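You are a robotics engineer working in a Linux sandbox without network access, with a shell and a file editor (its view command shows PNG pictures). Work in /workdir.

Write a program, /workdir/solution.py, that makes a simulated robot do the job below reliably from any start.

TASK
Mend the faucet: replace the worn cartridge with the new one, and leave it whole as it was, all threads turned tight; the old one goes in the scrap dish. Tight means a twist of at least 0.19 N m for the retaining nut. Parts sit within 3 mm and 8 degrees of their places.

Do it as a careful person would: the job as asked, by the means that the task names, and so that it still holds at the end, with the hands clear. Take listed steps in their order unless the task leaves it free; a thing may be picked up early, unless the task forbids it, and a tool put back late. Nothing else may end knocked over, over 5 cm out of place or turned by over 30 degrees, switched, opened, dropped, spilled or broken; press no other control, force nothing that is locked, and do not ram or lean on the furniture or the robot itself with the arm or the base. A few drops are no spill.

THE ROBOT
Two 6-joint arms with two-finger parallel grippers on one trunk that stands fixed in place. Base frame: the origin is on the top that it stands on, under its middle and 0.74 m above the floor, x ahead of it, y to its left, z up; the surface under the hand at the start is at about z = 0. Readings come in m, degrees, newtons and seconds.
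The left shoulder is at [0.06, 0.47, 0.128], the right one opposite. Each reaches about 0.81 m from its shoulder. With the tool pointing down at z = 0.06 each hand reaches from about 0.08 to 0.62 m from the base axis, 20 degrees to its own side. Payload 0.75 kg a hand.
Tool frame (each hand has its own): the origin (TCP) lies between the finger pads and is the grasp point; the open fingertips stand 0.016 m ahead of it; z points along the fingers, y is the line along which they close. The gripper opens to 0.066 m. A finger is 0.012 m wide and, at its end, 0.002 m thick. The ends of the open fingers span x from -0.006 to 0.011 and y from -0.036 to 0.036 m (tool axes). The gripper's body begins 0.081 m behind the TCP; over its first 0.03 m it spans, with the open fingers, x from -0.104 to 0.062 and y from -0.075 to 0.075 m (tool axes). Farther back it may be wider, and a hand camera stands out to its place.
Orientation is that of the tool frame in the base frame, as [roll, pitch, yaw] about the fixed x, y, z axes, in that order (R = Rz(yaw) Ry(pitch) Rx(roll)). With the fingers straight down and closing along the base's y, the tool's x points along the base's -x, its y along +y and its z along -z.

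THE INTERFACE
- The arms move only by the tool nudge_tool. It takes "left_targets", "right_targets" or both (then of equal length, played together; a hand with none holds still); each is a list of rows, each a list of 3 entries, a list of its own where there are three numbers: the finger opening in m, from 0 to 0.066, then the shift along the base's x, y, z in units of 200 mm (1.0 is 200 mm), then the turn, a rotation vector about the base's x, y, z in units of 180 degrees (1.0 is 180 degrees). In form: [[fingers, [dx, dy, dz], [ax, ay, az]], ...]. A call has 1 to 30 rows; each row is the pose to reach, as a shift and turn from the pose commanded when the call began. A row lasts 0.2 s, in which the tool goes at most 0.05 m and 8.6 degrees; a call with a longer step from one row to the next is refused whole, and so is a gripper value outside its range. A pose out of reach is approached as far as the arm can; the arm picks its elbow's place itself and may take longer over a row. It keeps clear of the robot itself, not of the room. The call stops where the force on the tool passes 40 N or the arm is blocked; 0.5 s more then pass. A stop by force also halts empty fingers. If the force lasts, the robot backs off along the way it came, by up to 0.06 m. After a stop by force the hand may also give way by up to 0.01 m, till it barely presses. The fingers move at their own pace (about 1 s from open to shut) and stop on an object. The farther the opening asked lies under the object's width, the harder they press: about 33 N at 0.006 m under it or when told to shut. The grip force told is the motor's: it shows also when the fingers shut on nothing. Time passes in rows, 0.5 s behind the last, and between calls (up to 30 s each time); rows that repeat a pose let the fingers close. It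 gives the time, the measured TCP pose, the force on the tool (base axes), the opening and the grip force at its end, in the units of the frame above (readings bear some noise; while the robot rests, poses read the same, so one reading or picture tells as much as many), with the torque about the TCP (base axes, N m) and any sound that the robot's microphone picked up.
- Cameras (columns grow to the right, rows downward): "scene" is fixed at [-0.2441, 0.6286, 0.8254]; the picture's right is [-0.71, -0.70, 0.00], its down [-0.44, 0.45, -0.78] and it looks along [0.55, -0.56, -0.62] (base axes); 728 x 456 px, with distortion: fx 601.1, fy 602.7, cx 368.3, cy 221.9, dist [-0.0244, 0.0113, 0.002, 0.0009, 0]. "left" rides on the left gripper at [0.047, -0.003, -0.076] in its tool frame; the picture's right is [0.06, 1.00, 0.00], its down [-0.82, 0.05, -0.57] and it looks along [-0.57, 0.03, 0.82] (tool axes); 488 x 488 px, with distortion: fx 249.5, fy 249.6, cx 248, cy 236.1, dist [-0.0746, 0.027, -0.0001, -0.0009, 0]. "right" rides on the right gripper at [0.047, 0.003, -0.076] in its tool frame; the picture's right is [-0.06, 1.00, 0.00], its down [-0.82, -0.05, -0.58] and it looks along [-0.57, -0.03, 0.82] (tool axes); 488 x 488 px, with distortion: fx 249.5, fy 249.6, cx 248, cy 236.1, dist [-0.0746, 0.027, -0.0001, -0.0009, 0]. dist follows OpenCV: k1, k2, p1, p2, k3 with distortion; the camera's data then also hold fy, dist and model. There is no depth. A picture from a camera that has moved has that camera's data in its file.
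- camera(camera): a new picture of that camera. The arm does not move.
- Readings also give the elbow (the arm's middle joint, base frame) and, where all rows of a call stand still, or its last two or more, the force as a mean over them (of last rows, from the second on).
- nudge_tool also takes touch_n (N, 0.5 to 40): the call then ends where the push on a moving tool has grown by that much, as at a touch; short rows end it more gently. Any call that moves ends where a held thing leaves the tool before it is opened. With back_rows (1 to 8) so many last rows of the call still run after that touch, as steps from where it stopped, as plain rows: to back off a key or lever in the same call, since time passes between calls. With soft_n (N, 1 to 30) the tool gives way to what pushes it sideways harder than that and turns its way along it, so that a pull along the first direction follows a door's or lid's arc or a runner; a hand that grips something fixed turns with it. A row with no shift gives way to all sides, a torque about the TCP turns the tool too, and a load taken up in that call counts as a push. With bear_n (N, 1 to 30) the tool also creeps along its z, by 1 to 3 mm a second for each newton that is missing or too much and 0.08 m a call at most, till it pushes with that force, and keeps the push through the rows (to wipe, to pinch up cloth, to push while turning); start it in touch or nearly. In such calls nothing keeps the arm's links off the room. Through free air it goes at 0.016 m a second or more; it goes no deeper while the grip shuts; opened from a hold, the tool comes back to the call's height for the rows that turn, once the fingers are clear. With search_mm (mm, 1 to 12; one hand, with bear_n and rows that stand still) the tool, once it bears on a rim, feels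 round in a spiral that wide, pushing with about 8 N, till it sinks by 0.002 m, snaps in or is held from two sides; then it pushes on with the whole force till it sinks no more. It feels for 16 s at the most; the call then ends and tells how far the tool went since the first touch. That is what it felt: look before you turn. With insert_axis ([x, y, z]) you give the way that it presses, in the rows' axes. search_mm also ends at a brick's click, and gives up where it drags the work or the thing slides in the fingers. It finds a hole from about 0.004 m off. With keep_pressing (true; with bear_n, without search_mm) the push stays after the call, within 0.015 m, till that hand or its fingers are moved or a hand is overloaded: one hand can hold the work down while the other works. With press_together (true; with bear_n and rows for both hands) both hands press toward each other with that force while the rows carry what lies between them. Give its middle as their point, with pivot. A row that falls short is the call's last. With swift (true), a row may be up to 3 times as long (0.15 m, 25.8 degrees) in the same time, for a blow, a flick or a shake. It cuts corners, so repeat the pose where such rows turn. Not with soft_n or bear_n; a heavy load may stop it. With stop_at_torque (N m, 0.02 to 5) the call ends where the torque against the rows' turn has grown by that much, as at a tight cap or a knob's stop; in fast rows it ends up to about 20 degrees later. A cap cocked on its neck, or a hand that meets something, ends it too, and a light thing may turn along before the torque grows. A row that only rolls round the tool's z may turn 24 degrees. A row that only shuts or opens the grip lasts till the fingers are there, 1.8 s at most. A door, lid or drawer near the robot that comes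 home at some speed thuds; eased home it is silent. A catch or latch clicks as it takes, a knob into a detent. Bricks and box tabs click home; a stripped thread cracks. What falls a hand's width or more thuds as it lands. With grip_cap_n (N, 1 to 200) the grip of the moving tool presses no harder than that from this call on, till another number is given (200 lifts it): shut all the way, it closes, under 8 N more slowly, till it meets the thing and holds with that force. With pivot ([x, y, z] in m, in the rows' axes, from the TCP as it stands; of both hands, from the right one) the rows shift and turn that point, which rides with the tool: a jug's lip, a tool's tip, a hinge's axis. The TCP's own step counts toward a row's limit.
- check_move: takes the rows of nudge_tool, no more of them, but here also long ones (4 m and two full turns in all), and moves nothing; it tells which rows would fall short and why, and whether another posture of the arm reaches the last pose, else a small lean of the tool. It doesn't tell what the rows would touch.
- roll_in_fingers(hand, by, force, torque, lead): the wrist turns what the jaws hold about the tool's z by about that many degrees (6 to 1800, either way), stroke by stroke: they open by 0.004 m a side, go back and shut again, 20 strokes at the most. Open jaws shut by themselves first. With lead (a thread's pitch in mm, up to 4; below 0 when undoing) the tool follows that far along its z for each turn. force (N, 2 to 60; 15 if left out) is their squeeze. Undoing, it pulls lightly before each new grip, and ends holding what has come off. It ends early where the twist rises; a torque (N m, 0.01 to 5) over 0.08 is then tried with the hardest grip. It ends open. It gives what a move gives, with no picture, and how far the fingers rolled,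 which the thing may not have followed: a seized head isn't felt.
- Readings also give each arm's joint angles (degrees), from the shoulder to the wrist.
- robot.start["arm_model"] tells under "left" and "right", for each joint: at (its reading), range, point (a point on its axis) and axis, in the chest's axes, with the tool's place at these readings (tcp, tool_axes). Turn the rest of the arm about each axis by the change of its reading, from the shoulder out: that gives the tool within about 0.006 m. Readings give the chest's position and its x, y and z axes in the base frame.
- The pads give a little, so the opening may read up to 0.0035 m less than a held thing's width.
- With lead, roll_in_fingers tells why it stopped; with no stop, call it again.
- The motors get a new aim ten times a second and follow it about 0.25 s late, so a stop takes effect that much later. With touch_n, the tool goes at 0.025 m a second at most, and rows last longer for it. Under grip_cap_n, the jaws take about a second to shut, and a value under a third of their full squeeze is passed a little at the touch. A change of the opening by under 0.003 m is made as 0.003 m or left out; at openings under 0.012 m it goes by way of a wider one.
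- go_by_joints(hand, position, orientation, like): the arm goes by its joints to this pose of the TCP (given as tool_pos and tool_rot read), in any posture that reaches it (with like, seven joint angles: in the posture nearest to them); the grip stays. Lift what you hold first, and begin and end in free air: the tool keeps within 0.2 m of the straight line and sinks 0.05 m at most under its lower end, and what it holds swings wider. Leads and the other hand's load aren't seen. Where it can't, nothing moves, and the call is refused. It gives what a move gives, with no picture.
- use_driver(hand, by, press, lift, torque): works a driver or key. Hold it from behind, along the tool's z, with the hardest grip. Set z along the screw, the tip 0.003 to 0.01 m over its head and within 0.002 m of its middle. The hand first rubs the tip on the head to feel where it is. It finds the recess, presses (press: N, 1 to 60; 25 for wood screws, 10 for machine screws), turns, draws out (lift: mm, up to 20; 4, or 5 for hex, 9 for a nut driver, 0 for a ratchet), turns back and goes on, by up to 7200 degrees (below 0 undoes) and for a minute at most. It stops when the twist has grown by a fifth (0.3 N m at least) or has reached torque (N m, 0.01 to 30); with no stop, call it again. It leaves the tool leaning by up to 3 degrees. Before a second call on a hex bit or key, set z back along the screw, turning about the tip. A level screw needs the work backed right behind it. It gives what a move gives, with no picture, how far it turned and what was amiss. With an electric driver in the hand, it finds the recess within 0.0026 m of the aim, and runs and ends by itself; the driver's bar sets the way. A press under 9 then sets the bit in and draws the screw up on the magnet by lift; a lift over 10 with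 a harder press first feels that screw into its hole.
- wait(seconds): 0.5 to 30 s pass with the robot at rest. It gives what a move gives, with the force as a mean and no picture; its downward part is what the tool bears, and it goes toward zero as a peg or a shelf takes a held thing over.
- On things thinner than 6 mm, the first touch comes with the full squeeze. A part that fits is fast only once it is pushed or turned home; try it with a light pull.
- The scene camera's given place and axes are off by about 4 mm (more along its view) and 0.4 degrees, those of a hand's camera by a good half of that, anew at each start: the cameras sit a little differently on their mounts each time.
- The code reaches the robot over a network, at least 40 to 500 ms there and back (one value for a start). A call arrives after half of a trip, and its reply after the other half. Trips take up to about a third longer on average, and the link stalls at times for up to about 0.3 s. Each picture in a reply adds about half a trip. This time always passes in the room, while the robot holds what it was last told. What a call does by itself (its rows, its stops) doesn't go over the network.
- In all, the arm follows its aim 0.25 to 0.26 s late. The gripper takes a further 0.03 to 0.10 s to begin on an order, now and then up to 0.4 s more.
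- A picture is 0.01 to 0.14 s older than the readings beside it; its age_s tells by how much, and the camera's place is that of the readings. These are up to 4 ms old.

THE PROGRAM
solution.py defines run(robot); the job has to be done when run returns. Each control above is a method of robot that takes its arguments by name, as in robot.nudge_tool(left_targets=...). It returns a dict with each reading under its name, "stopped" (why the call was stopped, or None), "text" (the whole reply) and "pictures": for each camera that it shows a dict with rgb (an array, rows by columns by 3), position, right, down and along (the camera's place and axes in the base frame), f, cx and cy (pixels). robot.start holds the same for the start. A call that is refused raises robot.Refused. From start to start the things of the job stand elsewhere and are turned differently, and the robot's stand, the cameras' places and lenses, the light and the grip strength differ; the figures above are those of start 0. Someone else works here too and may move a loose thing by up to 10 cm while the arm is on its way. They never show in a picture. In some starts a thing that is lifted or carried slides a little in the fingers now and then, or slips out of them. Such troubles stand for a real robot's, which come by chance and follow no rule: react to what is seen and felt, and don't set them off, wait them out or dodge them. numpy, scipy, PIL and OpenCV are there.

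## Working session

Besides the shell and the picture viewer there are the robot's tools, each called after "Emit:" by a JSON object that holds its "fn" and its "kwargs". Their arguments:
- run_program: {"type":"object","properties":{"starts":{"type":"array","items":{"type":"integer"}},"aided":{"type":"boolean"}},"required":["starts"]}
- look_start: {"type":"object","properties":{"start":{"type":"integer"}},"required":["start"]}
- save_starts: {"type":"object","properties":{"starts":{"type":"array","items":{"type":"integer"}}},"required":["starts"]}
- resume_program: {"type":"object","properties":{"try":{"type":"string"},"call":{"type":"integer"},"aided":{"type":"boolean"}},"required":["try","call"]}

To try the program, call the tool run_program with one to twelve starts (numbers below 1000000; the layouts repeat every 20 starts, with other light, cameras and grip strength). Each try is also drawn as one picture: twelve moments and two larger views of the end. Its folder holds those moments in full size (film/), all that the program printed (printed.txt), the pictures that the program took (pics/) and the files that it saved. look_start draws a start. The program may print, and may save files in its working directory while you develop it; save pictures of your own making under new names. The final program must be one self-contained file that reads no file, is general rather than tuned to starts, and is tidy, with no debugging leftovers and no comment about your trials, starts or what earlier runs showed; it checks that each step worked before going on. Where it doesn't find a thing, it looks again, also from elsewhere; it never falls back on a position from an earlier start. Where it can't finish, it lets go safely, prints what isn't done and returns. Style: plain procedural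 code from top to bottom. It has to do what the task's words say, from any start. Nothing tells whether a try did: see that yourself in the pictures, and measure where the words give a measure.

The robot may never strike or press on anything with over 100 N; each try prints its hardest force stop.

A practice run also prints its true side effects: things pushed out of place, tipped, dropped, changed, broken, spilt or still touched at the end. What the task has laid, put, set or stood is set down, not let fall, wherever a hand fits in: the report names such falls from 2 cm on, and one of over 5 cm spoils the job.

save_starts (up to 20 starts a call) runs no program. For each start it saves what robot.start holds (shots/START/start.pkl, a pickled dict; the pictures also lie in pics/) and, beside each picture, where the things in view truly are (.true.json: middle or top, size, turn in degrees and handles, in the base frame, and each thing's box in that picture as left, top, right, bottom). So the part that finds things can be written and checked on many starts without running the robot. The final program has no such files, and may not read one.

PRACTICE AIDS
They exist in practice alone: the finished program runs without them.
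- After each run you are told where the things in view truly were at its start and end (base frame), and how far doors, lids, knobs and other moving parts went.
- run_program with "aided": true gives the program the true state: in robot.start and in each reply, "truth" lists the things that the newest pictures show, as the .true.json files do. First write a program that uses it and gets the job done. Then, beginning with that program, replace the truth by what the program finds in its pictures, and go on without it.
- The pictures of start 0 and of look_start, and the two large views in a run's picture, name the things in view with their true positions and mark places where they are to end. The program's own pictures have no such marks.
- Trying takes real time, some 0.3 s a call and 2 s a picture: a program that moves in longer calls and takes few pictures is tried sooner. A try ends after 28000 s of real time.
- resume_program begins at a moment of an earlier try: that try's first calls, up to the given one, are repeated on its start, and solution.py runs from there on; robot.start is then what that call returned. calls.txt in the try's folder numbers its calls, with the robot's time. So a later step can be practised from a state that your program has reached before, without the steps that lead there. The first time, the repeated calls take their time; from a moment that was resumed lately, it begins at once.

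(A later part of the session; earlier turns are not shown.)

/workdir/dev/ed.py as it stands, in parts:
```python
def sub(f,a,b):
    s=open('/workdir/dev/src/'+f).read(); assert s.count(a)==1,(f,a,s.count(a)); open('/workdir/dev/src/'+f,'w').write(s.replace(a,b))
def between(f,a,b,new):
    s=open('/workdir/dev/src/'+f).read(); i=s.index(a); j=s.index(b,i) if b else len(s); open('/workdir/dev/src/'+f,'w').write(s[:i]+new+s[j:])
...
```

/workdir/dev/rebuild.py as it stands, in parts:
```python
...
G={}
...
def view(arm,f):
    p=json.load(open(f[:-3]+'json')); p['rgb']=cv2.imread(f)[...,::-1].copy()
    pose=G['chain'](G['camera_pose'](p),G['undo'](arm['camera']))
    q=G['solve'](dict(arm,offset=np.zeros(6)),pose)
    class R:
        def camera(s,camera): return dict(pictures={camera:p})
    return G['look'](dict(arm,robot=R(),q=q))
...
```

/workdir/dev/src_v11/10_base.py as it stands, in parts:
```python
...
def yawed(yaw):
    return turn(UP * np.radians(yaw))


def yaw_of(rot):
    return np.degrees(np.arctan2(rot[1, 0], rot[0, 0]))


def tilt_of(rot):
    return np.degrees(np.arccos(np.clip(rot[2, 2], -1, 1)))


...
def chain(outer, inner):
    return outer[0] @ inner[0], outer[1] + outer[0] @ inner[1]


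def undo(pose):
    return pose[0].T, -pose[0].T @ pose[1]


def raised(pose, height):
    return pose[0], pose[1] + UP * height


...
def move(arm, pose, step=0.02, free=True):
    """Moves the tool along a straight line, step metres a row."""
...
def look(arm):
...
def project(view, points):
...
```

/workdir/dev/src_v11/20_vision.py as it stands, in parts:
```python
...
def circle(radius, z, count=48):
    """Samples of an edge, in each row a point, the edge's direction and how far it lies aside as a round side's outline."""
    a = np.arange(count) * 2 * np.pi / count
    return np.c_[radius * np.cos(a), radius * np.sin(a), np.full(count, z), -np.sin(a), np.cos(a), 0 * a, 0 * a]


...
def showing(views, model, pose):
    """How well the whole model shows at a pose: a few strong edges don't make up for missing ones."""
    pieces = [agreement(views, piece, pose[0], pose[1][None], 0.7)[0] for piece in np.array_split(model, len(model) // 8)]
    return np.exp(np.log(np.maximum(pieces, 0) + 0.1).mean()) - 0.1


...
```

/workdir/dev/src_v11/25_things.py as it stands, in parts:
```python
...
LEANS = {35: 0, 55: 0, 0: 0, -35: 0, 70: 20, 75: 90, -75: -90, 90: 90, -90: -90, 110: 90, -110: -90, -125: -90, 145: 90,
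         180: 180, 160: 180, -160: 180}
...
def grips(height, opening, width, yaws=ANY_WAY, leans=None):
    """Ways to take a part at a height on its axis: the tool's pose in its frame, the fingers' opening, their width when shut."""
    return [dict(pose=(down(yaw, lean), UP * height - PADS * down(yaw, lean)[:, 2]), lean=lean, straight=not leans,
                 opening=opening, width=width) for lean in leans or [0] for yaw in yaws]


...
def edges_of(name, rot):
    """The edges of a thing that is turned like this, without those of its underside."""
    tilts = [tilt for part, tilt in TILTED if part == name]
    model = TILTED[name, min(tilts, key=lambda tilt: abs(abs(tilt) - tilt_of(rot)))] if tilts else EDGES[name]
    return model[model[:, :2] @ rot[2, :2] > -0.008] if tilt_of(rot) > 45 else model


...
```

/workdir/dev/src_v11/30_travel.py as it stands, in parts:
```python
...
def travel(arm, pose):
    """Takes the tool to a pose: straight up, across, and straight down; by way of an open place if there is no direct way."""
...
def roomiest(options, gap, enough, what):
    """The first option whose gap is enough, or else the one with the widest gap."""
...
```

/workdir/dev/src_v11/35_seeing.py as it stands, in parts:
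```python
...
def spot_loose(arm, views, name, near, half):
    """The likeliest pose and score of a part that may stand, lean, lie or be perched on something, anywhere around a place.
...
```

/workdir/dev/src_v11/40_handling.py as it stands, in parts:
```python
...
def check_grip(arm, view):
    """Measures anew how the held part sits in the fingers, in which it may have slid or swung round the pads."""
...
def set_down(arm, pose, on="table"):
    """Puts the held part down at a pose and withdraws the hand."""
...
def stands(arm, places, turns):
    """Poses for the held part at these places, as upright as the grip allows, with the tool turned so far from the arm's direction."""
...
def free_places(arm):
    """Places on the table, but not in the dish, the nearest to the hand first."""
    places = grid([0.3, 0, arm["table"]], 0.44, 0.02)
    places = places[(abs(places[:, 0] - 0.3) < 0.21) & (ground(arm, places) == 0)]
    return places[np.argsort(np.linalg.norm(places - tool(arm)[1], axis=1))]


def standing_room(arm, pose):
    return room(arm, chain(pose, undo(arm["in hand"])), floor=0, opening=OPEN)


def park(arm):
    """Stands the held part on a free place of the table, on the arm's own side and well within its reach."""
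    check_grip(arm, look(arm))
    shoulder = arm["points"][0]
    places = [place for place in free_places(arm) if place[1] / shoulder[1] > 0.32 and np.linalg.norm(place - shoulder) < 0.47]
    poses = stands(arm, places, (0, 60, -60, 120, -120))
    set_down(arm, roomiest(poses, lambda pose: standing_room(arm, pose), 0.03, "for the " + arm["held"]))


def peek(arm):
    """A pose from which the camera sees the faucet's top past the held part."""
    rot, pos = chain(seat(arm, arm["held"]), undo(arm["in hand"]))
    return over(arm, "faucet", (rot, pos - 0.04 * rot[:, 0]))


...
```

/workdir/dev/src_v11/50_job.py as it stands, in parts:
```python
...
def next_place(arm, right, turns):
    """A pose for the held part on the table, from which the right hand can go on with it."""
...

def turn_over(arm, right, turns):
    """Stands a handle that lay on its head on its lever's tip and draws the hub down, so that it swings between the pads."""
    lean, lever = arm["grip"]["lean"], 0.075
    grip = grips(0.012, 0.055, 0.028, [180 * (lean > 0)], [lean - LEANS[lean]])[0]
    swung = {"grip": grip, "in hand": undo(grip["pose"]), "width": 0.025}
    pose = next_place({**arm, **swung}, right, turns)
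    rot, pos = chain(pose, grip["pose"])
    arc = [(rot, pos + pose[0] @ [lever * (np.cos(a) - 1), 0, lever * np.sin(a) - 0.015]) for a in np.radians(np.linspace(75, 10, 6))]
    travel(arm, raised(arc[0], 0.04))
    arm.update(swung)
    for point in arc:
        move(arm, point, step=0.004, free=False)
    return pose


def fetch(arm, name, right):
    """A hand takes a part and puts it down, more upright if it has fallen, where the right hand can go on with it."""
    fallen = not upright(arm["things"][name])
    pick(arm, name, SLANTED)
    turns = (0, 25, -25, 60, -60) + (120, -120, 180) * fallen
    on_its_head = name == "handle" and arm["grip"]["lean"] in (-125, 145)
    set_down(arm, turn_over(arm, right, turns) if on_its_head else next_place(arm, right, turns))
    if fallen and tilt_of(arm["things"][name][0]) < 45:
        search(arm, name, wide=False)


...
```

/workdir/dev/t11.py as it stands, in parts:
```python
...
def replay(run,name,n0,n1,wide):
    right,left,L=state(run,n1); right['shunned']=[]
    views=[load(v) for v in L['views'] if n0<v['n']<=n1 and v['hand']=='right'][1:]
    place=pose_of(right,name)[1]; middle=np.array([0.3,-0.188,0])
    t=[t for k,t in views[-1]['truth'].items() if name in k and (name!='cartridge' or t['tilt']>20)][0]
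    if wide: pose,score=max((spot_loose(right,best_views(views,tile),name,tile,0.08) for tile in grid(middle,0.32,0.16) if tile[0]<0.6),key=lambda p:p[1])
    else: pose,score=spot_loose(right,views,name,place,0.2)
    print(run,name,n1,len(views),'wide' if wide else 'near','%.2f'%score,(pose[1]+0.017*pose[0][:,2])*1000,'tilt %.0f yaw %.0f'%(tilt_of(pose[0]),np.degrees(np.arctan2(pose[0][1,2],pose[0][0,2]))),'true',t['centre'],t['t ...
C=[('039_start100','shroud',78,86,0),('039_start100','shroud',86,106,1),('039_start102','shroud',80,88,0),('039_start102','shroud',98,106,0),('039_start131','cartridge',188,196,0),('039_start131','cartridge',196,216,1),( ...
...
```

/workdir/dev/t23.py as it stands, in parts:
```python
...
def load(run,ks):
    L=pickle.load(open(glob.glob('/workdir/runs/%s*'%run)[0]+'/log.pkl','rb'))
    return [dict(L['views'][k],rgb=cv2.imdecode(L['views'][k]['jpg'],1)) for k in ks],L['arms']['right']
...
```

View /workdir/v/a.png

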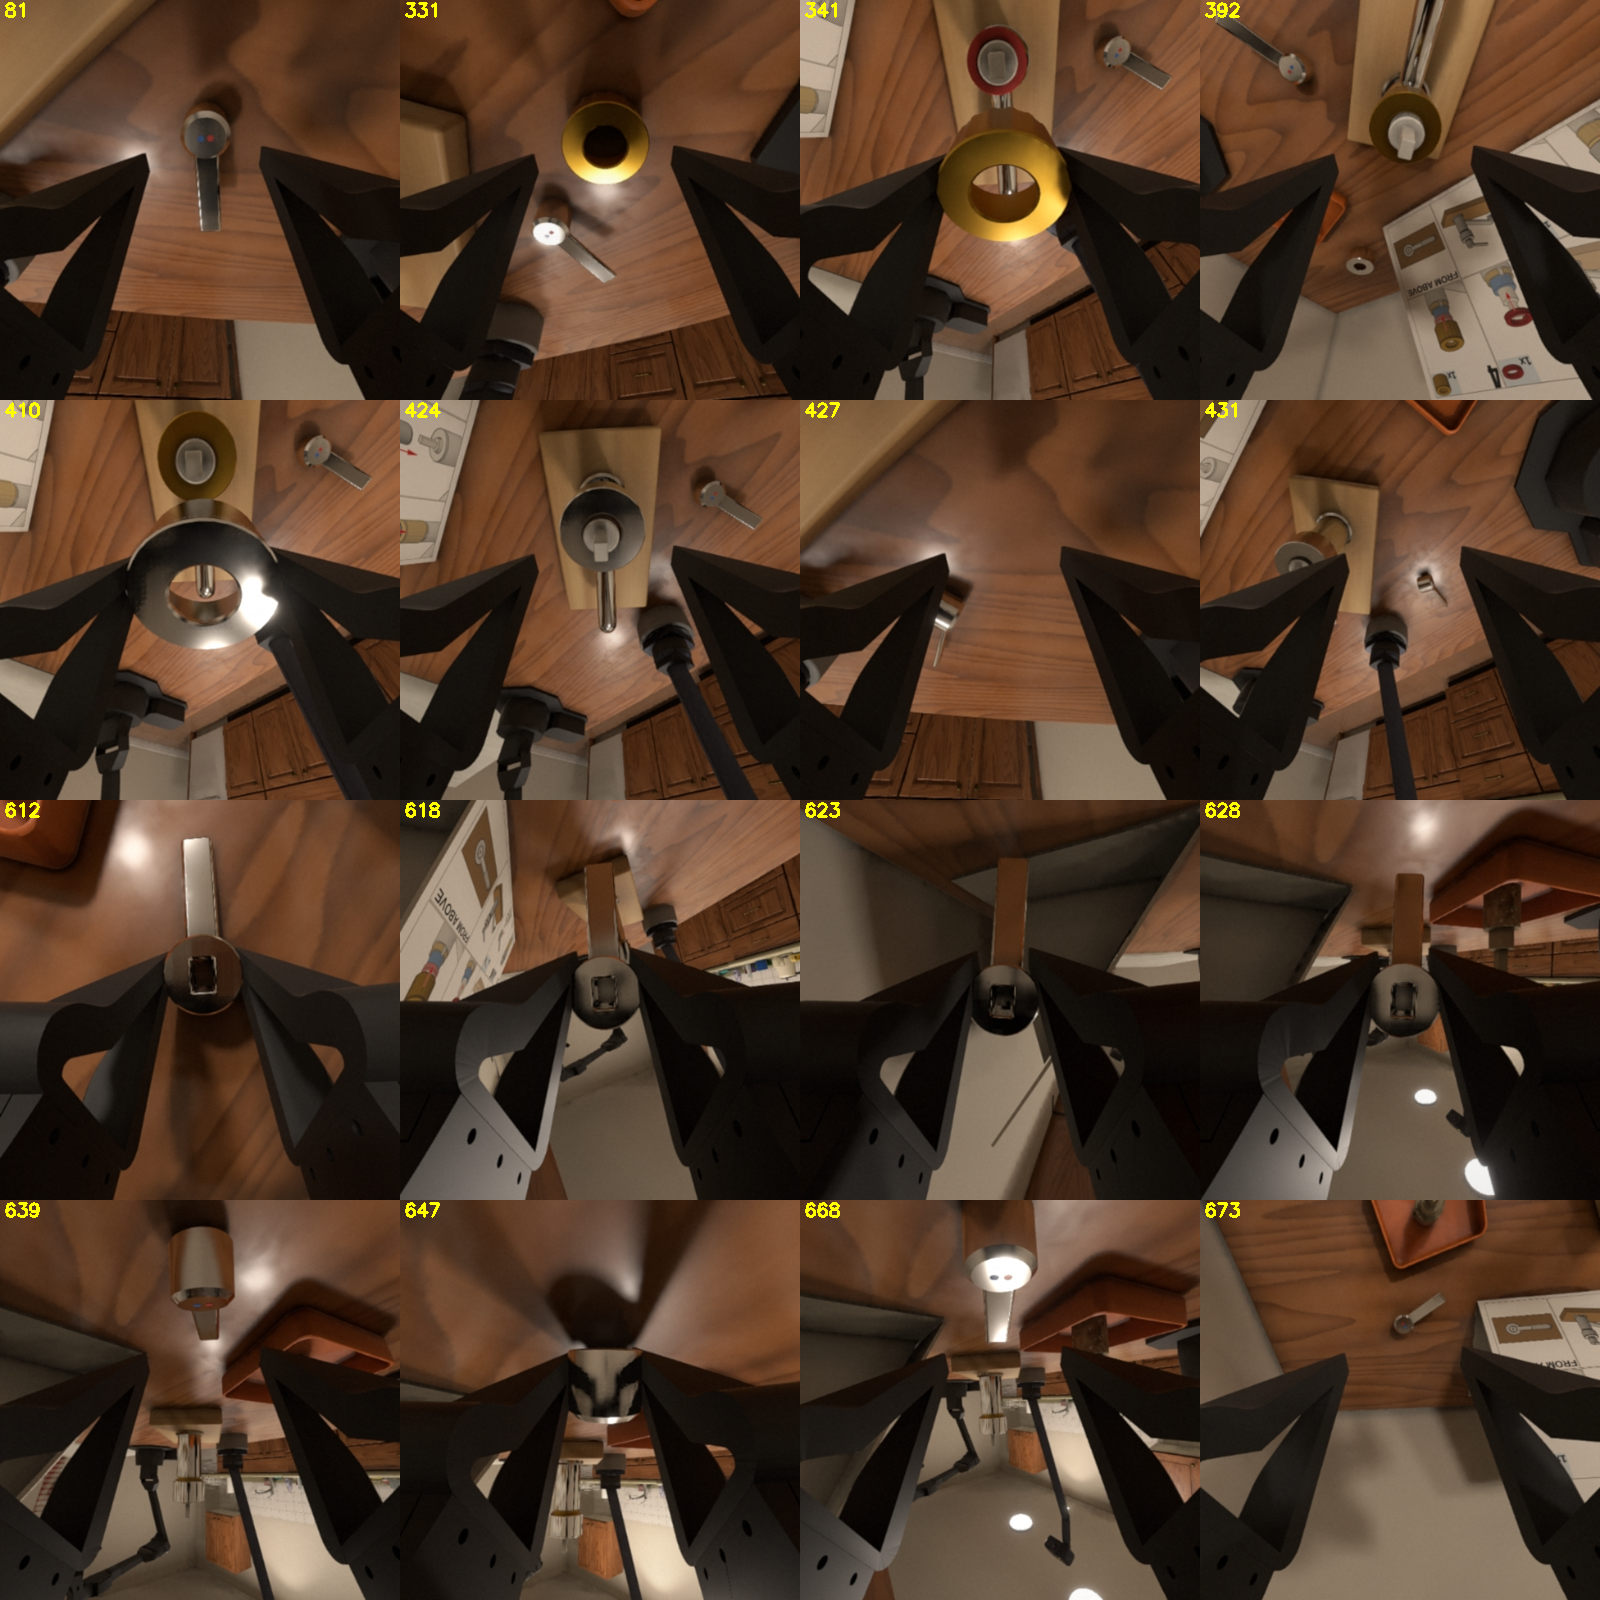

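```bash
cd /workdir/dev; cat > e77.py <<'E'
from ed import *
between(J,'def turn_over(','def fetch(','')
sub(J,'''    on_its_head = name == "handle" and arm["grip"]["lean"] in (-125, 145)
    set_down(arm, turn_over(arm, right, turns) if on_its_head else next_place(arm, right, turns))
''','''    put_down(arm, lambda holder: next_place(holder, right, turns))
''')
between(H,'def park(','def peek(','''def put_down(arm, place):
    """Sets the held part down at the pose that place(arm) gives.

    A handle that lay on its head is stood on its lever's tip first, and its hub is drawn down so that it swings between the pads.
    """
    lean, lever = arm["grip"]["lean"], 0.075
    if arm["held"] != "handle" or lean not in (-125, 145):
        return set_down(arm, place(arm))
    grip = grips(0.012, 0.055, 0.028, [180 * (lean > 0)], [lean - LEANS[lean]])[0]
    swung = {"grip": grip, "in hand": undo(grip["pose"]), "width": 0.025}
    pose = place({**arm, **swung})
    rot, pos = chain(pose, grip["pose"])
    arc = [(rot, pos + pose[0] @ [lever * (np.cos(a) - 1), 0, lever * np.sin(a) - 0.015]) for a in np.radians(np.linspace(75, 10, 6))]
    travel(arm, raised(arc[0], 0.04))
    arm.update(swung)
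    for point in arc:
        move(arm, point, step=0.004, free=False)
    set_down(arm, pose)


def parking_place(arm):
    """A pose for the held part on a free place of the table, on the arm's own side and well within its reach."""
    shoulder = arm["points"][0]
    places = [place for place in free_places(arm) if place[1] / shoulder[1] > 0.32 and np.linalg.norm(place - shoulder) < 0.47]
    return roomiest(stands(arm, places, (0, 60, -60, 120, -120)), lambda pose: standing_room(arm, pose), 0.03, "for the " + arm["held"])


def park(arm):
    check_grip(arm, look(arm))
    put_down(arm, parking_place)


''')
E
cat ed.py; PYTHONPATH=. python e77.py; diff -r src src_v11; awk 'length>140{print FILENAME": "FNR}' src/*.py; cat stub_faults.py stub_perch.py
```

```text
def sub(f,a,b):
    s=open('/workdir/dev/src/'+f).read(); assert s.count(a)==1,(f,a,s.count(a)); open('/workdir/dev/src/'+f,'w').write(s.replace(a,b))
def between(f,a,b,new):
    s=open('/workdir/dev/src/'+f).read(); i=s.index(a); j=s.index(b,i) if b else len(s); open('/workdir/dev/src/'+f,'w').write(s[:i]+new+s[j:])
B,V,T,R,S,H,N,J='10_base.py 20_vision.py 25_things.py 30_travel.py 35_seeing.py 40_handling.py 45_nut.py 50_job.py'.split()
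diff -r src/40_handling.py src_v11/40_handling.py
170,196d169
< def put_down(arm, place):
<     """Sets the held part down at the pose that place(arm) gives.
< 
<     A handle that lay on its head is stood on its lever's tip first, and its hub is drawn down so that it swings between the pads.
<     """
<     lean, lever = arm["grip"]["lean"], 0.075
<     if arm["held"] != "handle" or lean not in (-125, 145):
<         return set_down(arm, place(arm))
<     grip = grips(0.012, 0.055, 0.028, [180 * (lean > 0)], [lean - LEANS[lean]])[0]
<     swung = {"grip": grip, "in hand": undo(grip["pose"]), "width": 0.025}
<     pose = place({**arm, **swung})
<     rot, pos = chain(pose, grip["pose"])
<     arc = [(rot, pos + pose[0] @ [lever * (np.cos(a) - 1), 0, lever * np.sin(a) - 0.015]) for a in np.radians(np.linspace(75, 10, 6))]
<     travel(arm, raised(arc[0], 0.04))
<     arm.update(swung)
<     for point in arc:
<         move(arm, point, step=0.004, free=False)
<     set_down(arm, pose)
< 
< 
< def parking_place(arm):
<     """A pose for the held part on a free place of the table, on the arm's own side and well within its reach."""
<     shoulder = arm["points"][0]
<     places = [place for place in free_places(arm) if place[1] / shoulder[1] > 0.32 and np.linalg.norm(place - shoulder) < 0.47]
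<     return roomiest(stands(arm, places, (0, 60, -60, 120, -120)), lambda pose: standing_room(arm, pose), 0.03, "for the " + arm["held"])
< 
< 
197a171
>     """Stands the held part on a free place of the table, on the arm's own side and well within its reach."""
199c173,176
<     put_down(arm, parking_place)
---
>     shoulder = arm["points"][0]
>     places = [place for place in free_places(arm) if place[1] / shoulder[1] > 0.32 and np.linalg.norm(place - shoulder) < 0.47]
>     poses = stands(arm, places, (0, 60, -60, 120, -120))
>     set_down(arm, roomiest(poses, lambda pose: standing_room(arm, pose), 0.03, "for the " + arm["held"]))
diff -r src/50_job.py src_v11/50_job.py
88a89,103
> def turn_over(arm, right, turns):
>     """Stands a handle that lay on its head on its lever's tip and draws the hub down, so that it swings between the pads."""
>     lean, lever = arm["grip"]["lean"], 0.075
>     grip = grips(0.012, 0.055, 0.028, [180 * (lean > 0)], [lean - LEANS[lean]])[0]
>     swung = {"grip": grip, "in hand": undo(grip["pose"]), "width": 0.025}
>     pose = next_place({**arm, **swung}, right, turns)
>     rot, pos = chain(pose, grip["pose"])
>     arc = [(rot, pos + pose[0] @ [lever * (np.cos(a) - 1), 0, lever * np.sin(a) - 0.015]) for a in np.radians(np.linspace(75, 10, 6))]
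>     travel(arm, raised(arc[0], 0.04))
>     arm.update(swung)
>     for point in arc:
>         move(arm, point, step=0.004, free=False)
>     return pose
> 
> 
94c109,110
<     put_down(arm, lambda holder: next_place(holder, right, turns))
---
>     on_its_head = name == "handle" and arm["grip"]["lean"] in (-125, 145)
>     set_down(arm, turn_over(arm, right, turns) if on_its_head else next_place(arm, right, turns))
import sys,zlib; sys.path.insert(0,'/workdir/dev')
import numpy as np, harness as H
def run(robot):
    rng=np.random.default_rng(zlib.crc32(np.ascontiguousarray(robot.start['pictures']['scene']['rgb']).tobytes()))
    seq=[('handle','park'),('shroud','park'),('nut','park'),('ring','park'),('cartridge','scrap'),('cartridge','fetch'),('cartridge','mount'),('ring','mount'),('nut','mount'),('shroud','mount'),('handle','mount')]
    H.FAULTS[:]=[(seq[i][0],round(rng.uniform(0.05,0.24),3),seq[i][1]) for i in sorted(rng.choice(len(seq),3,replace=False))]
    print(H.FAULTS); H.run(robot); print('left over',H.FAULTS)
import sys,zlib; sys.path.insert(0,'/workdir/dev')
import numpy as np, harness as H
G=H.G
def _cg(arm,view,f=G['check_grip']):
    f(arm,view)
    if H.S['phase'][-1:]==['mount']: H.S['phase'][-1]='descent'; H.S['way']=0
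G['check_grip']=_cg
def run(robot):
    rng=np.random.default_rng(zlib.crc32(np.ascontiguousarray(robot.start['pictures']['scene']['rgb']).tobytes()))
    seq=[('handle','park',0.005,0.04),('shroud','park',0.005,0.04),('nut','park',0.005,0.04),('ring','park',0.005,0.04),('cartridge','lift_clear',0.035,0.046)]+[(n,'descent',0.015,0.045) for n in ('cartridge','ring','nut','shroud')]+[('handle','descent',0.005,0.03)]
    H.FAULTS[:]=[(seq[i][0],round(rng.uniform(*seq[i][2:]),3),seq[i][1]) for i in sorted(rng.choice(len(seq),4,replace=False))]
    print(H.FAULTS); H.run(robot); print('left over',H.FAULTS)
```

Emit:
{"fn": "save_starts", "kwargs": {"starts": [311]}}

```text
shots/311: start.pkl, pics/000_scene.true.json, pics/000_right.true.json, pics/000_left.true.json
```

```bash
cd /workdir/dev; python rebuild.py 075_start311 311; cat > t38.py <<'E'
from rebuild import *
globals().update({k:v for k,v in G.items() if k[0]!='_'})
np.set_printoptions(precision=3,suppress=True)
right,left=pickle.load(open('arms_311.pkl','rb'))
right['stack'].pop('handle'); right['things'].pop('spare'); right['things']['handle']=(yawed(13),np.array([0.137,-0.2,right['table']]))
f0=G['scan']
def sc(views,model,*a,**k):
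    r=f0(views,model,*a,**k); print('  scan %.2f'%r[1],r[0][1],'tilt %.0f yaw %.0f'%(tilt_of(r[0][0]),yaw_of(r[0][0])),'showing %.2f'%showing(views,edges_of('handle',r[0][0]),r[0])); return r
G['scan']=sc
for ns in [(431,433,435),(464,466,468)]:
    views=[view(right,'/workdir/runs/075_start311/pics/%d_right.png'%n) for n in ns]
    pose,score=spot_loose(right,views,'handle',right['things']['handle'][1],0.2); print(pose[1],score)
    ims=[]
    for v in views:
        im=cv2.resize(v['rgb'][...,::-1],None,fx=3,fy=3,interpolation=cv2.INTER_CUBIC); m=edges_of('handle',pose[0])
        for p in project(v,m[:,:3]@pose[0].T+pose[1]): cv2.circle(im,tuple(int(x) for x in p*3+1),1,(0,255,0),-1)
        c=(project(v,np.array([0.085,-0.16,0.02]))*3).astype(int); im=cv2.copyMakeBorder(im,240,240,240,240,0); ims.append(im[c[1]:c[1]+480,c[0]:c[0]+480])
    cv2.imwrite('/workdir/v/b%d.png'%ns[0],np.hstack(ims))
cv2.imwrite('/workdir/v/a.png',np.vstack([cv2.imread('/workdir/v/b%d.png'%n) for n in (431,464)]))
E
python t38.py
```

```text
table [-0. -0. -0.] 0.0
robot [-0. -0. -0.] 0.0
side walls [-0. -0. -0.] 0.0
faucet [ 0.2415 -0.1086 -0.    ] -48.2
dish [ 0.296  -0.3678 -0.    ] -72.5
card [ 0.5035 -0.0693 -0.    ] -87.1
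wall behind the card [ 0.5035 -0.0693 -0.    ] 0.0
spare [ 0.2827  0.1593 -0.    ] -68.1
[ 0.         -0.32706861  0.02598284  1.20216154 -1.53460797  4.84882215]
  scan 0.40 [ 0.074 -0.164 -0.   ] tilt 0 yaw -12 showing 0.32
  scan 0.48 [ 0.08  -0.156  0.007] tilt 20 yaw -7 showing 0.36
  scan 0.51 [ 0.069 -0.154  0.005] tilt 32 yaw -5 showing 0.39
  scan 0.55 [ 0.08  -0.155  0.014] tilt 84 yaw -25 showing 0.40
  scan 0.38 [ 0.206 -0.203  0.014] tilt 84 yaw -47 showing 0.19
  scan 0.41 [ 0.062 -0.155  0.029] tilt 173 yaw -8 showing 0.31
[ 0.08  -0.155  0.014] 0.3965460369379884
  scan 0.39 [ 0.078 -0.164 -0.   ] tilt 0 yaw 92 showing 0.34
  scan 0.52 [ 0.066 -0.154  0.004] tilt 18 yaw -3 showing 0.33
  scan 0.54 [ 0.068 -0.156  0.004] tilt 35 yaw -1 showing 0.43
  scan 0.61 [ 0.067 -0.145  0.014] tilt 84 yaw -17 showing 0.42
  scan 0.35 [ 0.203 -0.199  0.014] tilt 84 yaw -47 showing 0.18
  scan 0.45 [ 0.06  -0.154  0.029] tilt 173 yaw -6 showing 0.37
[ 0.067 -0.145  0.014] 0.4216548933277575
```

View /workdir/v/a.png

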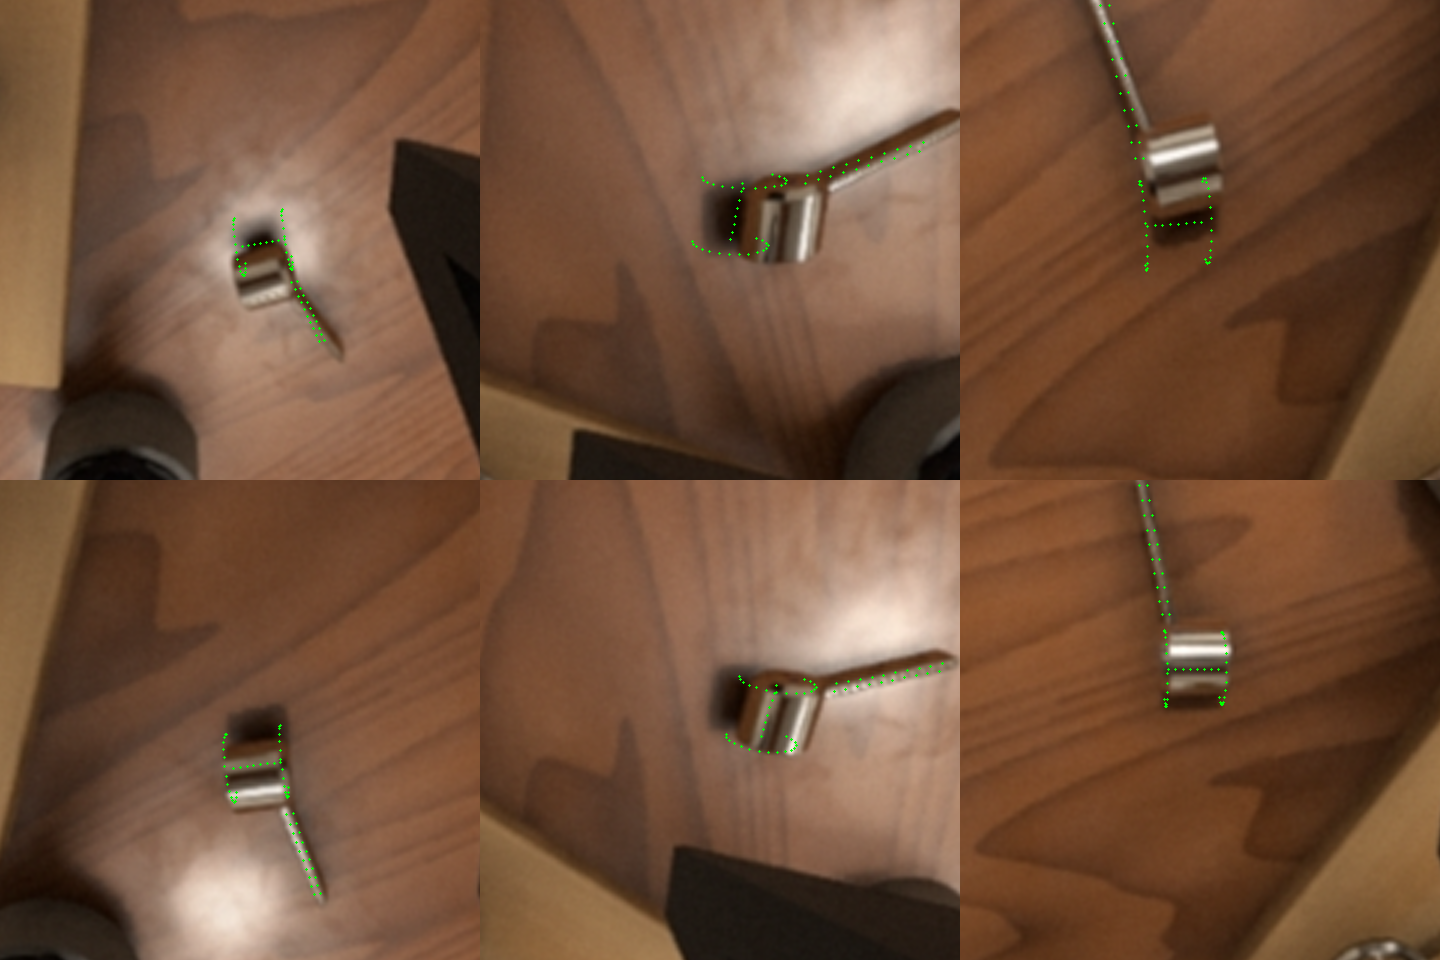

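```bash
cd /workdir; cp dev/stub_faults.py solution.py
```

```text
(no output)
```

Emit:
{"fn": "run_program", "kwargs": {"starts": [196,197,198,199,200,201], "aided": true}}

```text
start 196: the program ran to its end; ended at 1176 s after 644 calls; force stops 0; side effects: none; picture: runs/077_start196/film.png
truly, at the start (base frame, m): faucet body middle [0.225, -0.054, 0.065], turned -138.0 degrees; new cartridge middle [0.273, 0.232, 0.042], turned -84.0 degrees; chrome shroud middle [0.187, -0.088, 0.143], turned -138.0 degrees; faucet handle middle [0.209, -0.069, 0.189], turned -138.0 degrees; worn cartridge middle [0.187, -0.088, 0.147], turned -138.0 degrees; scrap dish top [0.298, -0.336, 0.004], turned -80.0 degrees; scrap dish middle [0.298, -0.336, 0.014], turned -80.0 degrees; faucet leaflet middle [0.501, -0.021, 0.133], turned -87.0 degrees
truly, at the end (base frame, m): faucet body middle [0.225, -0.055, 0.065], turned -138.0 degrees; new cartridge middle [0.188, -0.088, 0.147], turned -138.0 degrees; chrome shroud middle [0.188, -0.087, 0.143], turned -113.0 degrees; faucet handle middle [0.209, -0.069, 0.189], turned -139.0 degrees; worn cartridge middle [0.3, -0.336, 0.046], turned -151.0 degrees; scrap dish top [0.298, -0.336, 0.004], turned -80.0 degrees; scrap dish middle [0.298, -0.336, 0.014], turned -80.0 degrees
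[('handle', 0.194, 'park'), ('shroud', 0.121, 'park'), ('shroud', 0.125, 'mount')]
Mishap: the handle slipped in the fingers.
Mishap: the shroud slipped in the fingers.
Mishap: the shroud slipped in the fingers.
The faucet is mended.
calls 644 real 1152 s
left over []

start 197: the program ran to its end; ended at 585 s after 296 calls; force stops 0; side effects: none; picture: runs/077_start197/film.png
truly, at the start (base frame, m): faucet body middle [0.21, 0.063, 0.065], turned -83.0 degrees; new cartridge middle [0.236, 0.241, 0.042], turned -111.0 degrees; chrome shroud middle [0.216, 0.014, 0.143], turned -83.0 degrees; faucet handle middle [0.212, 0.042, 0.189], turned -83.0 degrees; worn cartridge middle [0.216, 0.014, 0.147], turned -83.0 degrees; scrap dish top [0.27, -0.34, 0.004], turned -71.0 degrees; faucet leaflet middle [0.487, -0.018, 0.133], turned -88.0 degrees; scrap dish middle [0.27, -0.34, 0.014], turned -71.0 degrees
truly, at the end (base frame, m): faucet body middle [0.21, 0.063, 0.065], turned -83.0 degrees; new cartridge middle [0.236, 0.241, 0.042], turned -111.0 degrees; pressure ring middle [0.216, 0.014, 0.149], turned -83.0 degrees; chrome shroud middle [-0.059, -0.326, 0.017], turned -111.0 degrees; retaining nut middle [0.216, 0.014, 0.14], turned -83.0 degrees; faucet handle middle [0.22, -0.132, 0.019], turned -114.0 degrees; worn cartridge middle [0.216, 0.014, 0.147], turned -83.0 degrees; scrap dish top [0.27, -0.34, 0.004], turned -71.0 degrees; scrap dish middle [0.27, -0.34, 0.014], turned -71.0 degrees
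[('shroud', 0.052, 'park'), ('ring', 0.177, 'park'), ('ring', 0.074, 'mount')]
Mishap: the shroud slipped in the fingers.
Mishap: there is no room to get at the shroud.
Stopped, because 'shroud'. Not done: take the shroud off, take the nut off, take the ring off, put the worn cartridge in the dish, put the cartridge on, put the ring on, put the nut on, put the shroud on, put the handle on.
calls 296 real 687 s
left over [('ring', 0.177, 'park'), ('ring', 0.074, 'mount')]

start 198: the program ran to its end; ended at 1056 s after 587 calls; force stops 0; side effects: none; picture: runs/077_start198/film.png
truly, at the start (base frame, m): faucet body middle [0.148, -0.045, 0.065], turned -86.0 degrees; new cartridge middle [0.222, 0.175, 0.042], turned -91.0 degrees; chrome shroud middle [0.152, -0.095, 0.143], turned -86.0 degrees; faucet handle middle [0.15, -0.066, 0.189], turned -86.0 degrees; worn cartridge middle [0.152, -0.095, 0.147], turned -86.0 degrees; scrap dish top [0.224, -0.36, 0.004], turned -90.0 degrees; scrap dish middle [0.224, -0.36, 0.014], turned -90.0 degrees; faucet leaflet middle [0.448, -0.064, 0.133], turned -90.0 degrees
truly, at the end (base frame, m): faucet body middle [0.148, -0.045, 0.065], turned -86.0 degrees; new cartridge middle [0.152, -0.095, 0.147], turned 94.0 degrees; chrome shroud middle [0.152, -0.095, 0.143], turned -85.0 degrees; faucet handle middle [0.15, -0.066, 0.189], turned -86.0 degrees; worn cartridge middle [0.225, -0.361, 0.046], turned -146.0 degrees; scrap dish top [0.224, -0.36, 0.004], turned -90.0 degrees; scrap dish middle [0.224, -0.36, 0.014], turned -90.0 degrees; faucet leaflet middle [0.448, -0.064, 0.133], turned -90.0 degrees
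[('cartridge', 0.108, 'fetch'), ('cartridge', 0.212, 'mount'), ('ring', 0.22, 'mount')]
Mishap: the cartridge slipped in the fingers.
Mishap: the cartridge slipped in the fingers.
Mishap: the ring slipped in the fingers.
Mishap: the right hand finds no free way.
The faucet is mended.
calls 587 real 1069 s
left over []

start 199: the program ran to its end; ended at 1247 s after 610 calls; force stops 0; side effects: none; picture: runs/077_start199/film.png
truly, at the start (base frame, m): faucet body middle [0.253, -0.096, 0.065], turned -79.0 degrees; new cartridge middle [0.236, 0.227, 0.042], turned -114.0 degrees; chrome shroud middle [0.263, -0.145, 0.143], turned -79.0 degrees; faucet handle middle [0.257, -0.117, 0.189], turned -79.0 degrees; worn cartridge middle [0.263, -0.145, 0.147], turned -79.0 degrees; scrap dish top [0.297, -0.342, 0.004], turned -88.0 degrees; scrap dish middle [0.297, -0.342, 0.014], turned -88.0 degrees
truly, at the end (base frame, m): faucet body middle [0.252, -0.097, 0.065], turned -79.0 degrees; new cartridge middle [0.262, -0.146, 0.147], turned -79.0 degrees; chrome shroud middle [0.262, -0.146, 0.143], turned -4.0 degrees; faucet handle middle [0.256, -0.118, 0.189], turned -79.0 degrees; worn cartridge middle [0.3, -0.344, 0.046], turned -152.0 degrees; scrap dish top [0.298, -0.342, 0.004], turned -88.0 degrees; scrap dish middle [0.298, -0.342, 0.014], turned -88.0 degrees
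[('shroud', 0.117, 'park'), ('cartridge', 0.07, 'scrap'), ('shroud', 0.181, 'mount')]
Mishap: the shroud slipped in the fingers.
Mishap: the cartridge slipped in the fingers.
Mishap: the cartridge isn't between the fingers.
Mishap: the shroud slipped in the fingers.
The faucet is mended.
calls 610 real 1363 s
left over []

start 200: the program ran to its end; ended at 845 s after 521 calls; force stops 0; side effects: none; picture: runs/077_start200/film.png
truly, at the start (base frame, m): faucet body middle [0.183, -0.034, 0.065], turned -61.0 degrees; new cartridge middle [0.241, 0.24, 0.042], turned -70.0 degrees; chrome shroud middle [0.207, -0.078, 0.143], turned -61.0 degrees; faucet handle middle [0.193, -0.053, 0.189], turned -61.0 degrees; worn cartridge middle [0.207, -0.078, 0.147], turned -61.0 degrees; scrap dish top [0.297, -0.31, 0.004], turned -110.0 degrees; scrap dish middle [0.297, -0.31, 0.014], turned -110.0 degrees
truly, at the end (base frame, m): faucet body middle [0.183, -0.034, 0.065], turned -61.0 degrees; new cartridge middle [0.207, -0.077, 0.147], turned -61.0 degrees; chrome shroud middle [0.207, -0.077, 0.143], turned -60.0 degrees; retaining nut middle [0.207, -0.078, 0.14], turned -56.0 degrees; faucet handle middle [0.193, -0.052, 0.189], turned -61.0 degrees; worn cartridge middle [0.301, -0.308, 0.046], turned -147.0 degrees; scrap dish top [0.297, -0.31, 0.004], turned -110.0 degrees; scrap dish middle [0.297, -0.31, 0.014], turned -110.0 degrees
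[('ring', 0.17, 'park'), ('ring', 0.13, 'mount'), ('nut', 0.107, 'mount')]
Mishap: the ring slipped in the fingers.
Mishap: the ring slipped in the fingers.
Mishap: the nut slipped in the fingers.
The faucet is mended.
calls 521 real 832 s
left over []

start 201: the program ran to its end; ended at 1597 s after 758 calls; force stops 0; side effects: none; picture: runs/077_start201/film.png
truly, at the start (base frame, m): faucet body middle [0.2, -0.093, 0.065], turned -45.0 degrees; new cartridge middle [0.275, 0.202, 0.042], turned -104.0 degrees; chrome shroud middle [0.236, -0.128, 0.143], turned -45.0 degrees; faucet handle middle [0.215, -0.108, 0.189], turned -45.0 degrees; worn cartridge middle [0.236, -0.128, 0.147], turned -45.0 degrees; scrap dish top [0.263, -0.327, 0.004], turned -77.0 degrees; scrap dish middle [0.263, -0.327, 0.014], turned -77.0 degrees
truly, at the end (base frame, m): faucet body middle [0.2, -0.093, 0.065], turned -45.0 degrees; new cartridge middle [0.236, -0.128, 0.147], turned -45.0 degrees; chrome shroud middle [0.236, -0.127, 0.143], turned -44.0 degrees; faucet handle middle [0.234, -0.234, 0.012], turned -128.0 degrees; worn cartridge middle [0.266, -0.334, 0.046], turned -140.0 degrees; scrap dish top [0.274, -0.342, 0.004], turned -76.0 degrees; scrap dish middle [0.274, -0.342, 0.014], turned -76.0 degrees
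[('ring', 0.171, 'park'), ('nut', 0.201, 'mount'), ('handle', 0.14, 'mount')]
Mishap: the ring slipped in the fingers.
Mishap: the nut slipped in the fingers.
Mishap: the handle slipped in the fingers.
Mishap: the right hand finds no free way.
Mishap: the right hand finds no free way.
Mishap: the right hand finds no free way.
Mishap: there is no room to get at the handle.
Mishap: there is no room to get at the handle.
Mishap: the left hand finds no free way.
Stopped, because the tries with the handle keep failing. Not done: put the handle on.
calls 758 real 2176 s
left over []
```

```bash
cd /workdir; grep -v "fit#\|travel" runs/077_start197/log.txt | sed -n '/STOP/,$p' | awk '!/scan#/ || ($0 ~ /\] [0-9]+ (0\.[5-9]|1\.)/)' | cut -c1-190 | head -90
```

```text
  81         STOP injected slip of the shroud
  81  !! Mishap: the shroud slipped in the fingers.
  81  free_hand() right
  83   fingers(0.066) -> 0.066 [155.1 -73.6 250.6] y-128.6 t[-0.2 -0.5] F[-0.7 -4.7 -1.8] Mz 0.02 w 66.0
  84  search(shroud) right
  92   search(shroud) right
 112      scan#70 v[39, 38, 40] 40 0.53 [213.9  10.5 123.4] y-27.2 t[-8.5  5.8] 0.5s
 112      scan#71 v[39, 38, 40] 40 0.53 [195.5  21.2 128.4] y145.4 t[ 21.6 -11.8] 0.5s
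 112      scan#72 v[39, 38, 40] 35 0.57 [109.4  40.1  30.9] y-82.1 t[  7.9 -56.7] 0.6s
 112      scan#77 v[39, 38, 40] 35 0.53 [156.7 108.4  61.4] y-72.2 t[ 17.5 -54.6] 0.6s
 112      scan#95 v[40, 38, 39] 40 0.53 [213.9  10.5 123.4] y-27.2 t[-8.5  5.8] 0.5s
 112      scan#96 v[40, 38, 39] 40 0.53 [195.5  21.2 128.4] y145.4 t[ 21.6 -11.8] 0.5s
 114  search(shroud) left
 137  rake(shroud) left
 138   fingers(0) -> 0 [299.5 421.  282.8] y180.0 t[0.1 0.3] F[3.2 0.  2.7] Mz -0.15 w 0.0
 141     SIGHT shroud  1 False 0.41
 141   search(shroud) left
 151    search(shroud) left
 172  !! Mishap: there is no room to get at the shroud.
 172  free_hand() left
 174   fingers(0.066) -> 0.0654 [338.3 270.3 249.5] y79.8 t[ 2.6 14.7] F[-4.6  4.6 -3.1] Mz 0.06 w 65.4
 175  search(shroud) left
 183     scan#278 v[66, 67, 68] 47 0.86 [215.   11.3   0.3] y-83.6 t[0. 0.] 0.4s
 183     scan#280 v[66, 67, 68] 40 0.55 [213.4  21.7 128.6] y136.5 t[  4.7 -18.6] 1.4s
 183     scan#282 v[66, 67, 68] 40 0.55 [212.7  22.7 127.6] y132.5 t[  6.1 -20.3] 1.4s
 183   search(shroud) left
 204      scan#288 v[70, 71, 72, 73, 74, 75, 76, 77] 47 0.59 [214.8  11.6   0.3] y-83.8 t[0. 0.] 1.8s
 206  search(shroud) right
 226     scan#365 v[79, 80, 81, 82, 83, 84, 85, 86] 47 0.56 [207.8  13.6   0.9] y-82.7 t[0. 0.] 1.0s
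 226     scan#397 v[84, 83, 85] 40 0.56 [214.2  10.3 122.7] y-33.5 t[-9.2  6.8] 0.5s
 226     scan#398 v[84, 83, 85] 40 0.55 [195.   22.6 129. ] y141.1 t[ 22.9 -14.1] 0.5s
 226     scan#404 v[84, 83, 85] 35 0.57 [167.5  75.1  61.4] y104.7 t[-14.5  55.4] 0.6s
 226     scan#422 v[85, 83, 84] 40 0.56 [214.2  10.3 122.7] y-33.5 t[-9.2  6.8] 1.8s
 226     scan#423 v[85, 83, 84] 40 0.55 [195.   22.6 129. ] y141.1 t[ 22.9 -14.1] 1.8s
 228  fetch(shroud) left
 228   pick(shroud) left
 231      SIGHT shroud  1 False 0.35
 231    search(shroud) left
 239       scan#447 v[89, 90, 91] 47 0.92 [214.8  11.7   0.3] y-83.8 t[0. 0.] 0.6s
 239       scan#449 v[89, 90, 91] 40 0.52 [226.1  15.8 128. ] y-25.9 t[-11.4  -8.9] 1.3s
 239       scan#450 v[89, 90, 91] 40 0.55 [216.4  22.7 130.2] y77.2 t[  1.7 -17.7] 0.3s
 239       scan#452 v[89, 90, 91] 40 0.55 [217.1  21.9 129.6] y77.6 t[  0.6 -17.1] 0.4s
 239     search(shroud) left
 261        scan#457 v[93, 94, 95, 96, 97, 98, 99, 100] 47 0.58 [214.8  11.7   0.3] y-83.9 t[0. 0.] 0.9s
 264      SIGHT shroud  1 False 0.37
 264    search(shroud) left
 284       scan#537 v[103, 104, 105, 106, 107, 108, 109, 110] 47 0.58 [214.8  11.7   0.3] y-83.9 t[0. 0.] 1.4s
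 284       scan#561 v[108, 107, 109] 40 0.50 [203.1   8.  127.1] y153.4 t[20.6  2.5] 0.4s
 284       scan#588 v[109, 107, 108] 40 0.50 [203.1   8.  127.1] y153.4 t[20.6  2.5] 0.4s
 287  !! Stopped, because 'shroud'. Not done: take the shroud off, take the nut off, take the ring off, put the worn cartridge in the dish, put the cartridge on, put the ring on, put the nut
 287  free_hand() left
 289   fingers(0.066) -> 0.0654 [215.4  15.9 200.8] y95.9 t[  3.9 -32.6] F[ 1.1 -2.8 -0.6] Mz -0.03 w 65.4
 292  free_hand() right
 294   fingers(0.066) -> 0.066 [ 297.4 -420.3  281.1] y180.0 t[-1.4 -0.1] F[-5.9 -1.6 -6.1] Mz -0.09 w 66.0
 296  END
 296    F faucet body [0.21, 0.063, 0.065] -83.0 0 [0.0, 0.129]
 296    F new cartridge [0.236, 0.241, 0.042] -111.0 0 [0.0, 0.084]
 296    F chrome shroud [-0.059, -0.326, 0.017] -111.0 0 [0.0, 0.034]
 296    F faucet handle [0.22, -0.132, 0.019] -114.0 0 [0.0, 0.039]
 296    F worn cartridge [0.216, 0.014, 0.147] -83.0 0 [0.105, 0.189]
 296    F faucet leaflet [0.487, -0.018, 0.133] -88.0 0 [0.0, 0.265]
 296    F scrap dish [0.27, -0.34, 0.014] -71.0 0 [0.0, 0.028]
 296    F retaining nut [0.216, 0.014, 0.14] -83.0 0 [0.123, 0.156]
 296    F pressure ring [0.216, 0.014, 0.149] -83.0 0 [0.145, 0.153]
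```

```bash
cd /workdir; grep -v "fit#\|travel\|scan#" runs/077_start201/log.txt | sed -n '/slip of the handle/,$p' | cut -c1-190 | head -90
```

```text
 466        STOP injected slip of the handle
 466  !! Mishap: the handle slipped in the fingers.
 466  free_hand() right
 468   fingers(0.066) -> 0.066 [ 122.6 -222.4  230.9] y15.3 t[-1.6 -5. ] F[1.5 1.1 3. ] Mz 0.09 w 66.0
 469  search(handle) right
 477  rake(handle) right
 478   fingers(0) -> 0 [ 110.5 -194.9  279.8] y156.1 t[ 1.7 -1.9] F[-0.2 -6.1 -4.8] Mz 0.03 w 0.0
 482     SIGHT handle  1 True 0.74
 482  !! Mishap: the right hand finds no free way.
 482  free_hand() right
 484   fingers(0.066) -> 0.066 [ 206.8 -255.4   92. ] y45.0 t[ 11.2 -12.9] F[-1.3 -5.4 -1.7] Mz 0.06 w 66.0
 485  search(handle) right
 493  rake(handle) right
 494   fingers(0) -> 0 [ 154.8 -204.7  280.5] y140.2 t[ 1.2 -1.7] F[1.  0.2 0.4] Mz 0.08 w 0.0
 498     SIGHT handle  1 True 0.76
 498  !! Mishap: the right hand finds no free way.
 498  free_hand() right
 500   fingers(0.066) -> 0.066 [ 203.9 -257.8   88.8] y45.1 t[ 10.8 -13.6] F[-2.2 -5.9  0.1] Mz -0.06 w 66.0
 501  search(handle) right
 524  search(handle) left
 546  rake(handle) right
 547   fingers(0) -> 0 [ 299.3 -422.7  280. ] y179.6 t[ 0.9 -1.2] F[-1.  -0.3 -1.4] Mz 0.14 w 0.0
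 547  !! Mishap: the right hand finds no free way.
 547  free_hand() right
 549   fingers(0.066) -> 0.066 [ 301.5 -425.   280. ] y179.5 t[ 1.7 -2. ] F[ 3.  -0.6  2.4] Mz 0.08 w 66.0
 550  search(handle) right
 558  search(handle) left
 580  rake(handle) right
 581   fingers(0) -> 0 [ 297.3 -419.3  280.6] y-179.7 t[1.  0.7] F[1.  0.3 0.3] Mz -0.15 w 0.0
 581  !! Mishap: there is no room to get at the handle.
 581  free_hand() right
 583   fingers(0.066) -> 0.0657 [ 298.3 -418.6  280.6] y-179.7 t[1.4 1. ] F[4.4 1.5 1.3] Mz -0.09 w 65.7
 584  search(handle) right
 591   search(handle) right
 613  search(handle) left
 635  rake(handle) right
 636   fingers(0) -> 0 [ 297.7 -422.5  280.6] y179.7 t[ 0.7 -1.2] F[2.5 0.3 1.6] Mz -0.03 w 0.0
 639     SIGHT handle  1 False 0.48
 639   search(handle) right
 642        MISS 10.5
 648    search(handle) right
 668  !! Mishap: there is no room to get at the handle.
 668  free_hand() right
 670   fingers(0.066) -> 0.066 [ 339.5 -270.7  250.2] y-79.8 t[  2.8 -14.5] F[-2.  -2.1 -1.3] Mz 0.08 w 66.0
 671  search(handle) right
 693  search(handle) left
 716  rake(handle) left
 717   fingers(0) -> 0 [298.6 419.6 281.2] y-179.9 t[0.6 0. ] F[ 6.5 -1.3  5.3] Mz -0.12 w 0.0
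 720     SIGHT handle  1 False 0.41
 720   search(handle) left
 728    search(handle) left
 749  !! Mishap: the left hand finds no free way.
 749  !! Stopped, because the tries with the handle keep failing. Not done: put the handle on.
 749  free_hand() left
 751   fingers(0.066) -> 0.066 [338.5 271.8 251. ] y79.9 t[ 2.3 14.5] F[-6.   5.2 -4.3] Mz 0.00 w 66.0
 754  free_hand() right
 756   fingers(0.066) -> 0.066 [ 301.4 -420.9  279. ] y179.3 t[-0.5 -0.5] F[-5.  -1.6 -5.1] Mz 0.05 w 66.0
 758  END
 758    F faucet body [0.2, -0.093, 0.065] -45.0 0 [0.0, 0.129]
 758    F new cartridge [0.236, -0.128, 0.147] -45.0 0 [0.105, 0.189]
 758    F chrome shroud [0.236, -0.127, 0.143] -44.0 0 [0.126, 0.16]
 758    F faucet handle [0.234, -0.234, 0.012] -128.0 84 [-0.011, 0.035]
 758    F worn cartridge [0.266, -0.334, 0.046] -140.0 0 [0.004, 0.088]
 758    F scrap dish [0.274, -0.342, 0.014] -76.0 0 [0.0, 0.028]
 758    F faucet leaflet [0.496, -0.003, 0.133] -83.0 0 [0.0, 0.265]
 758    F retaining nut [0.236, -0.128, 0.14] 179.0 0 [0.123, 0.156]
 758    F pressure ring [0.236, -0.128, 0.149] -169.0 0 [0.145, 0.153]
```

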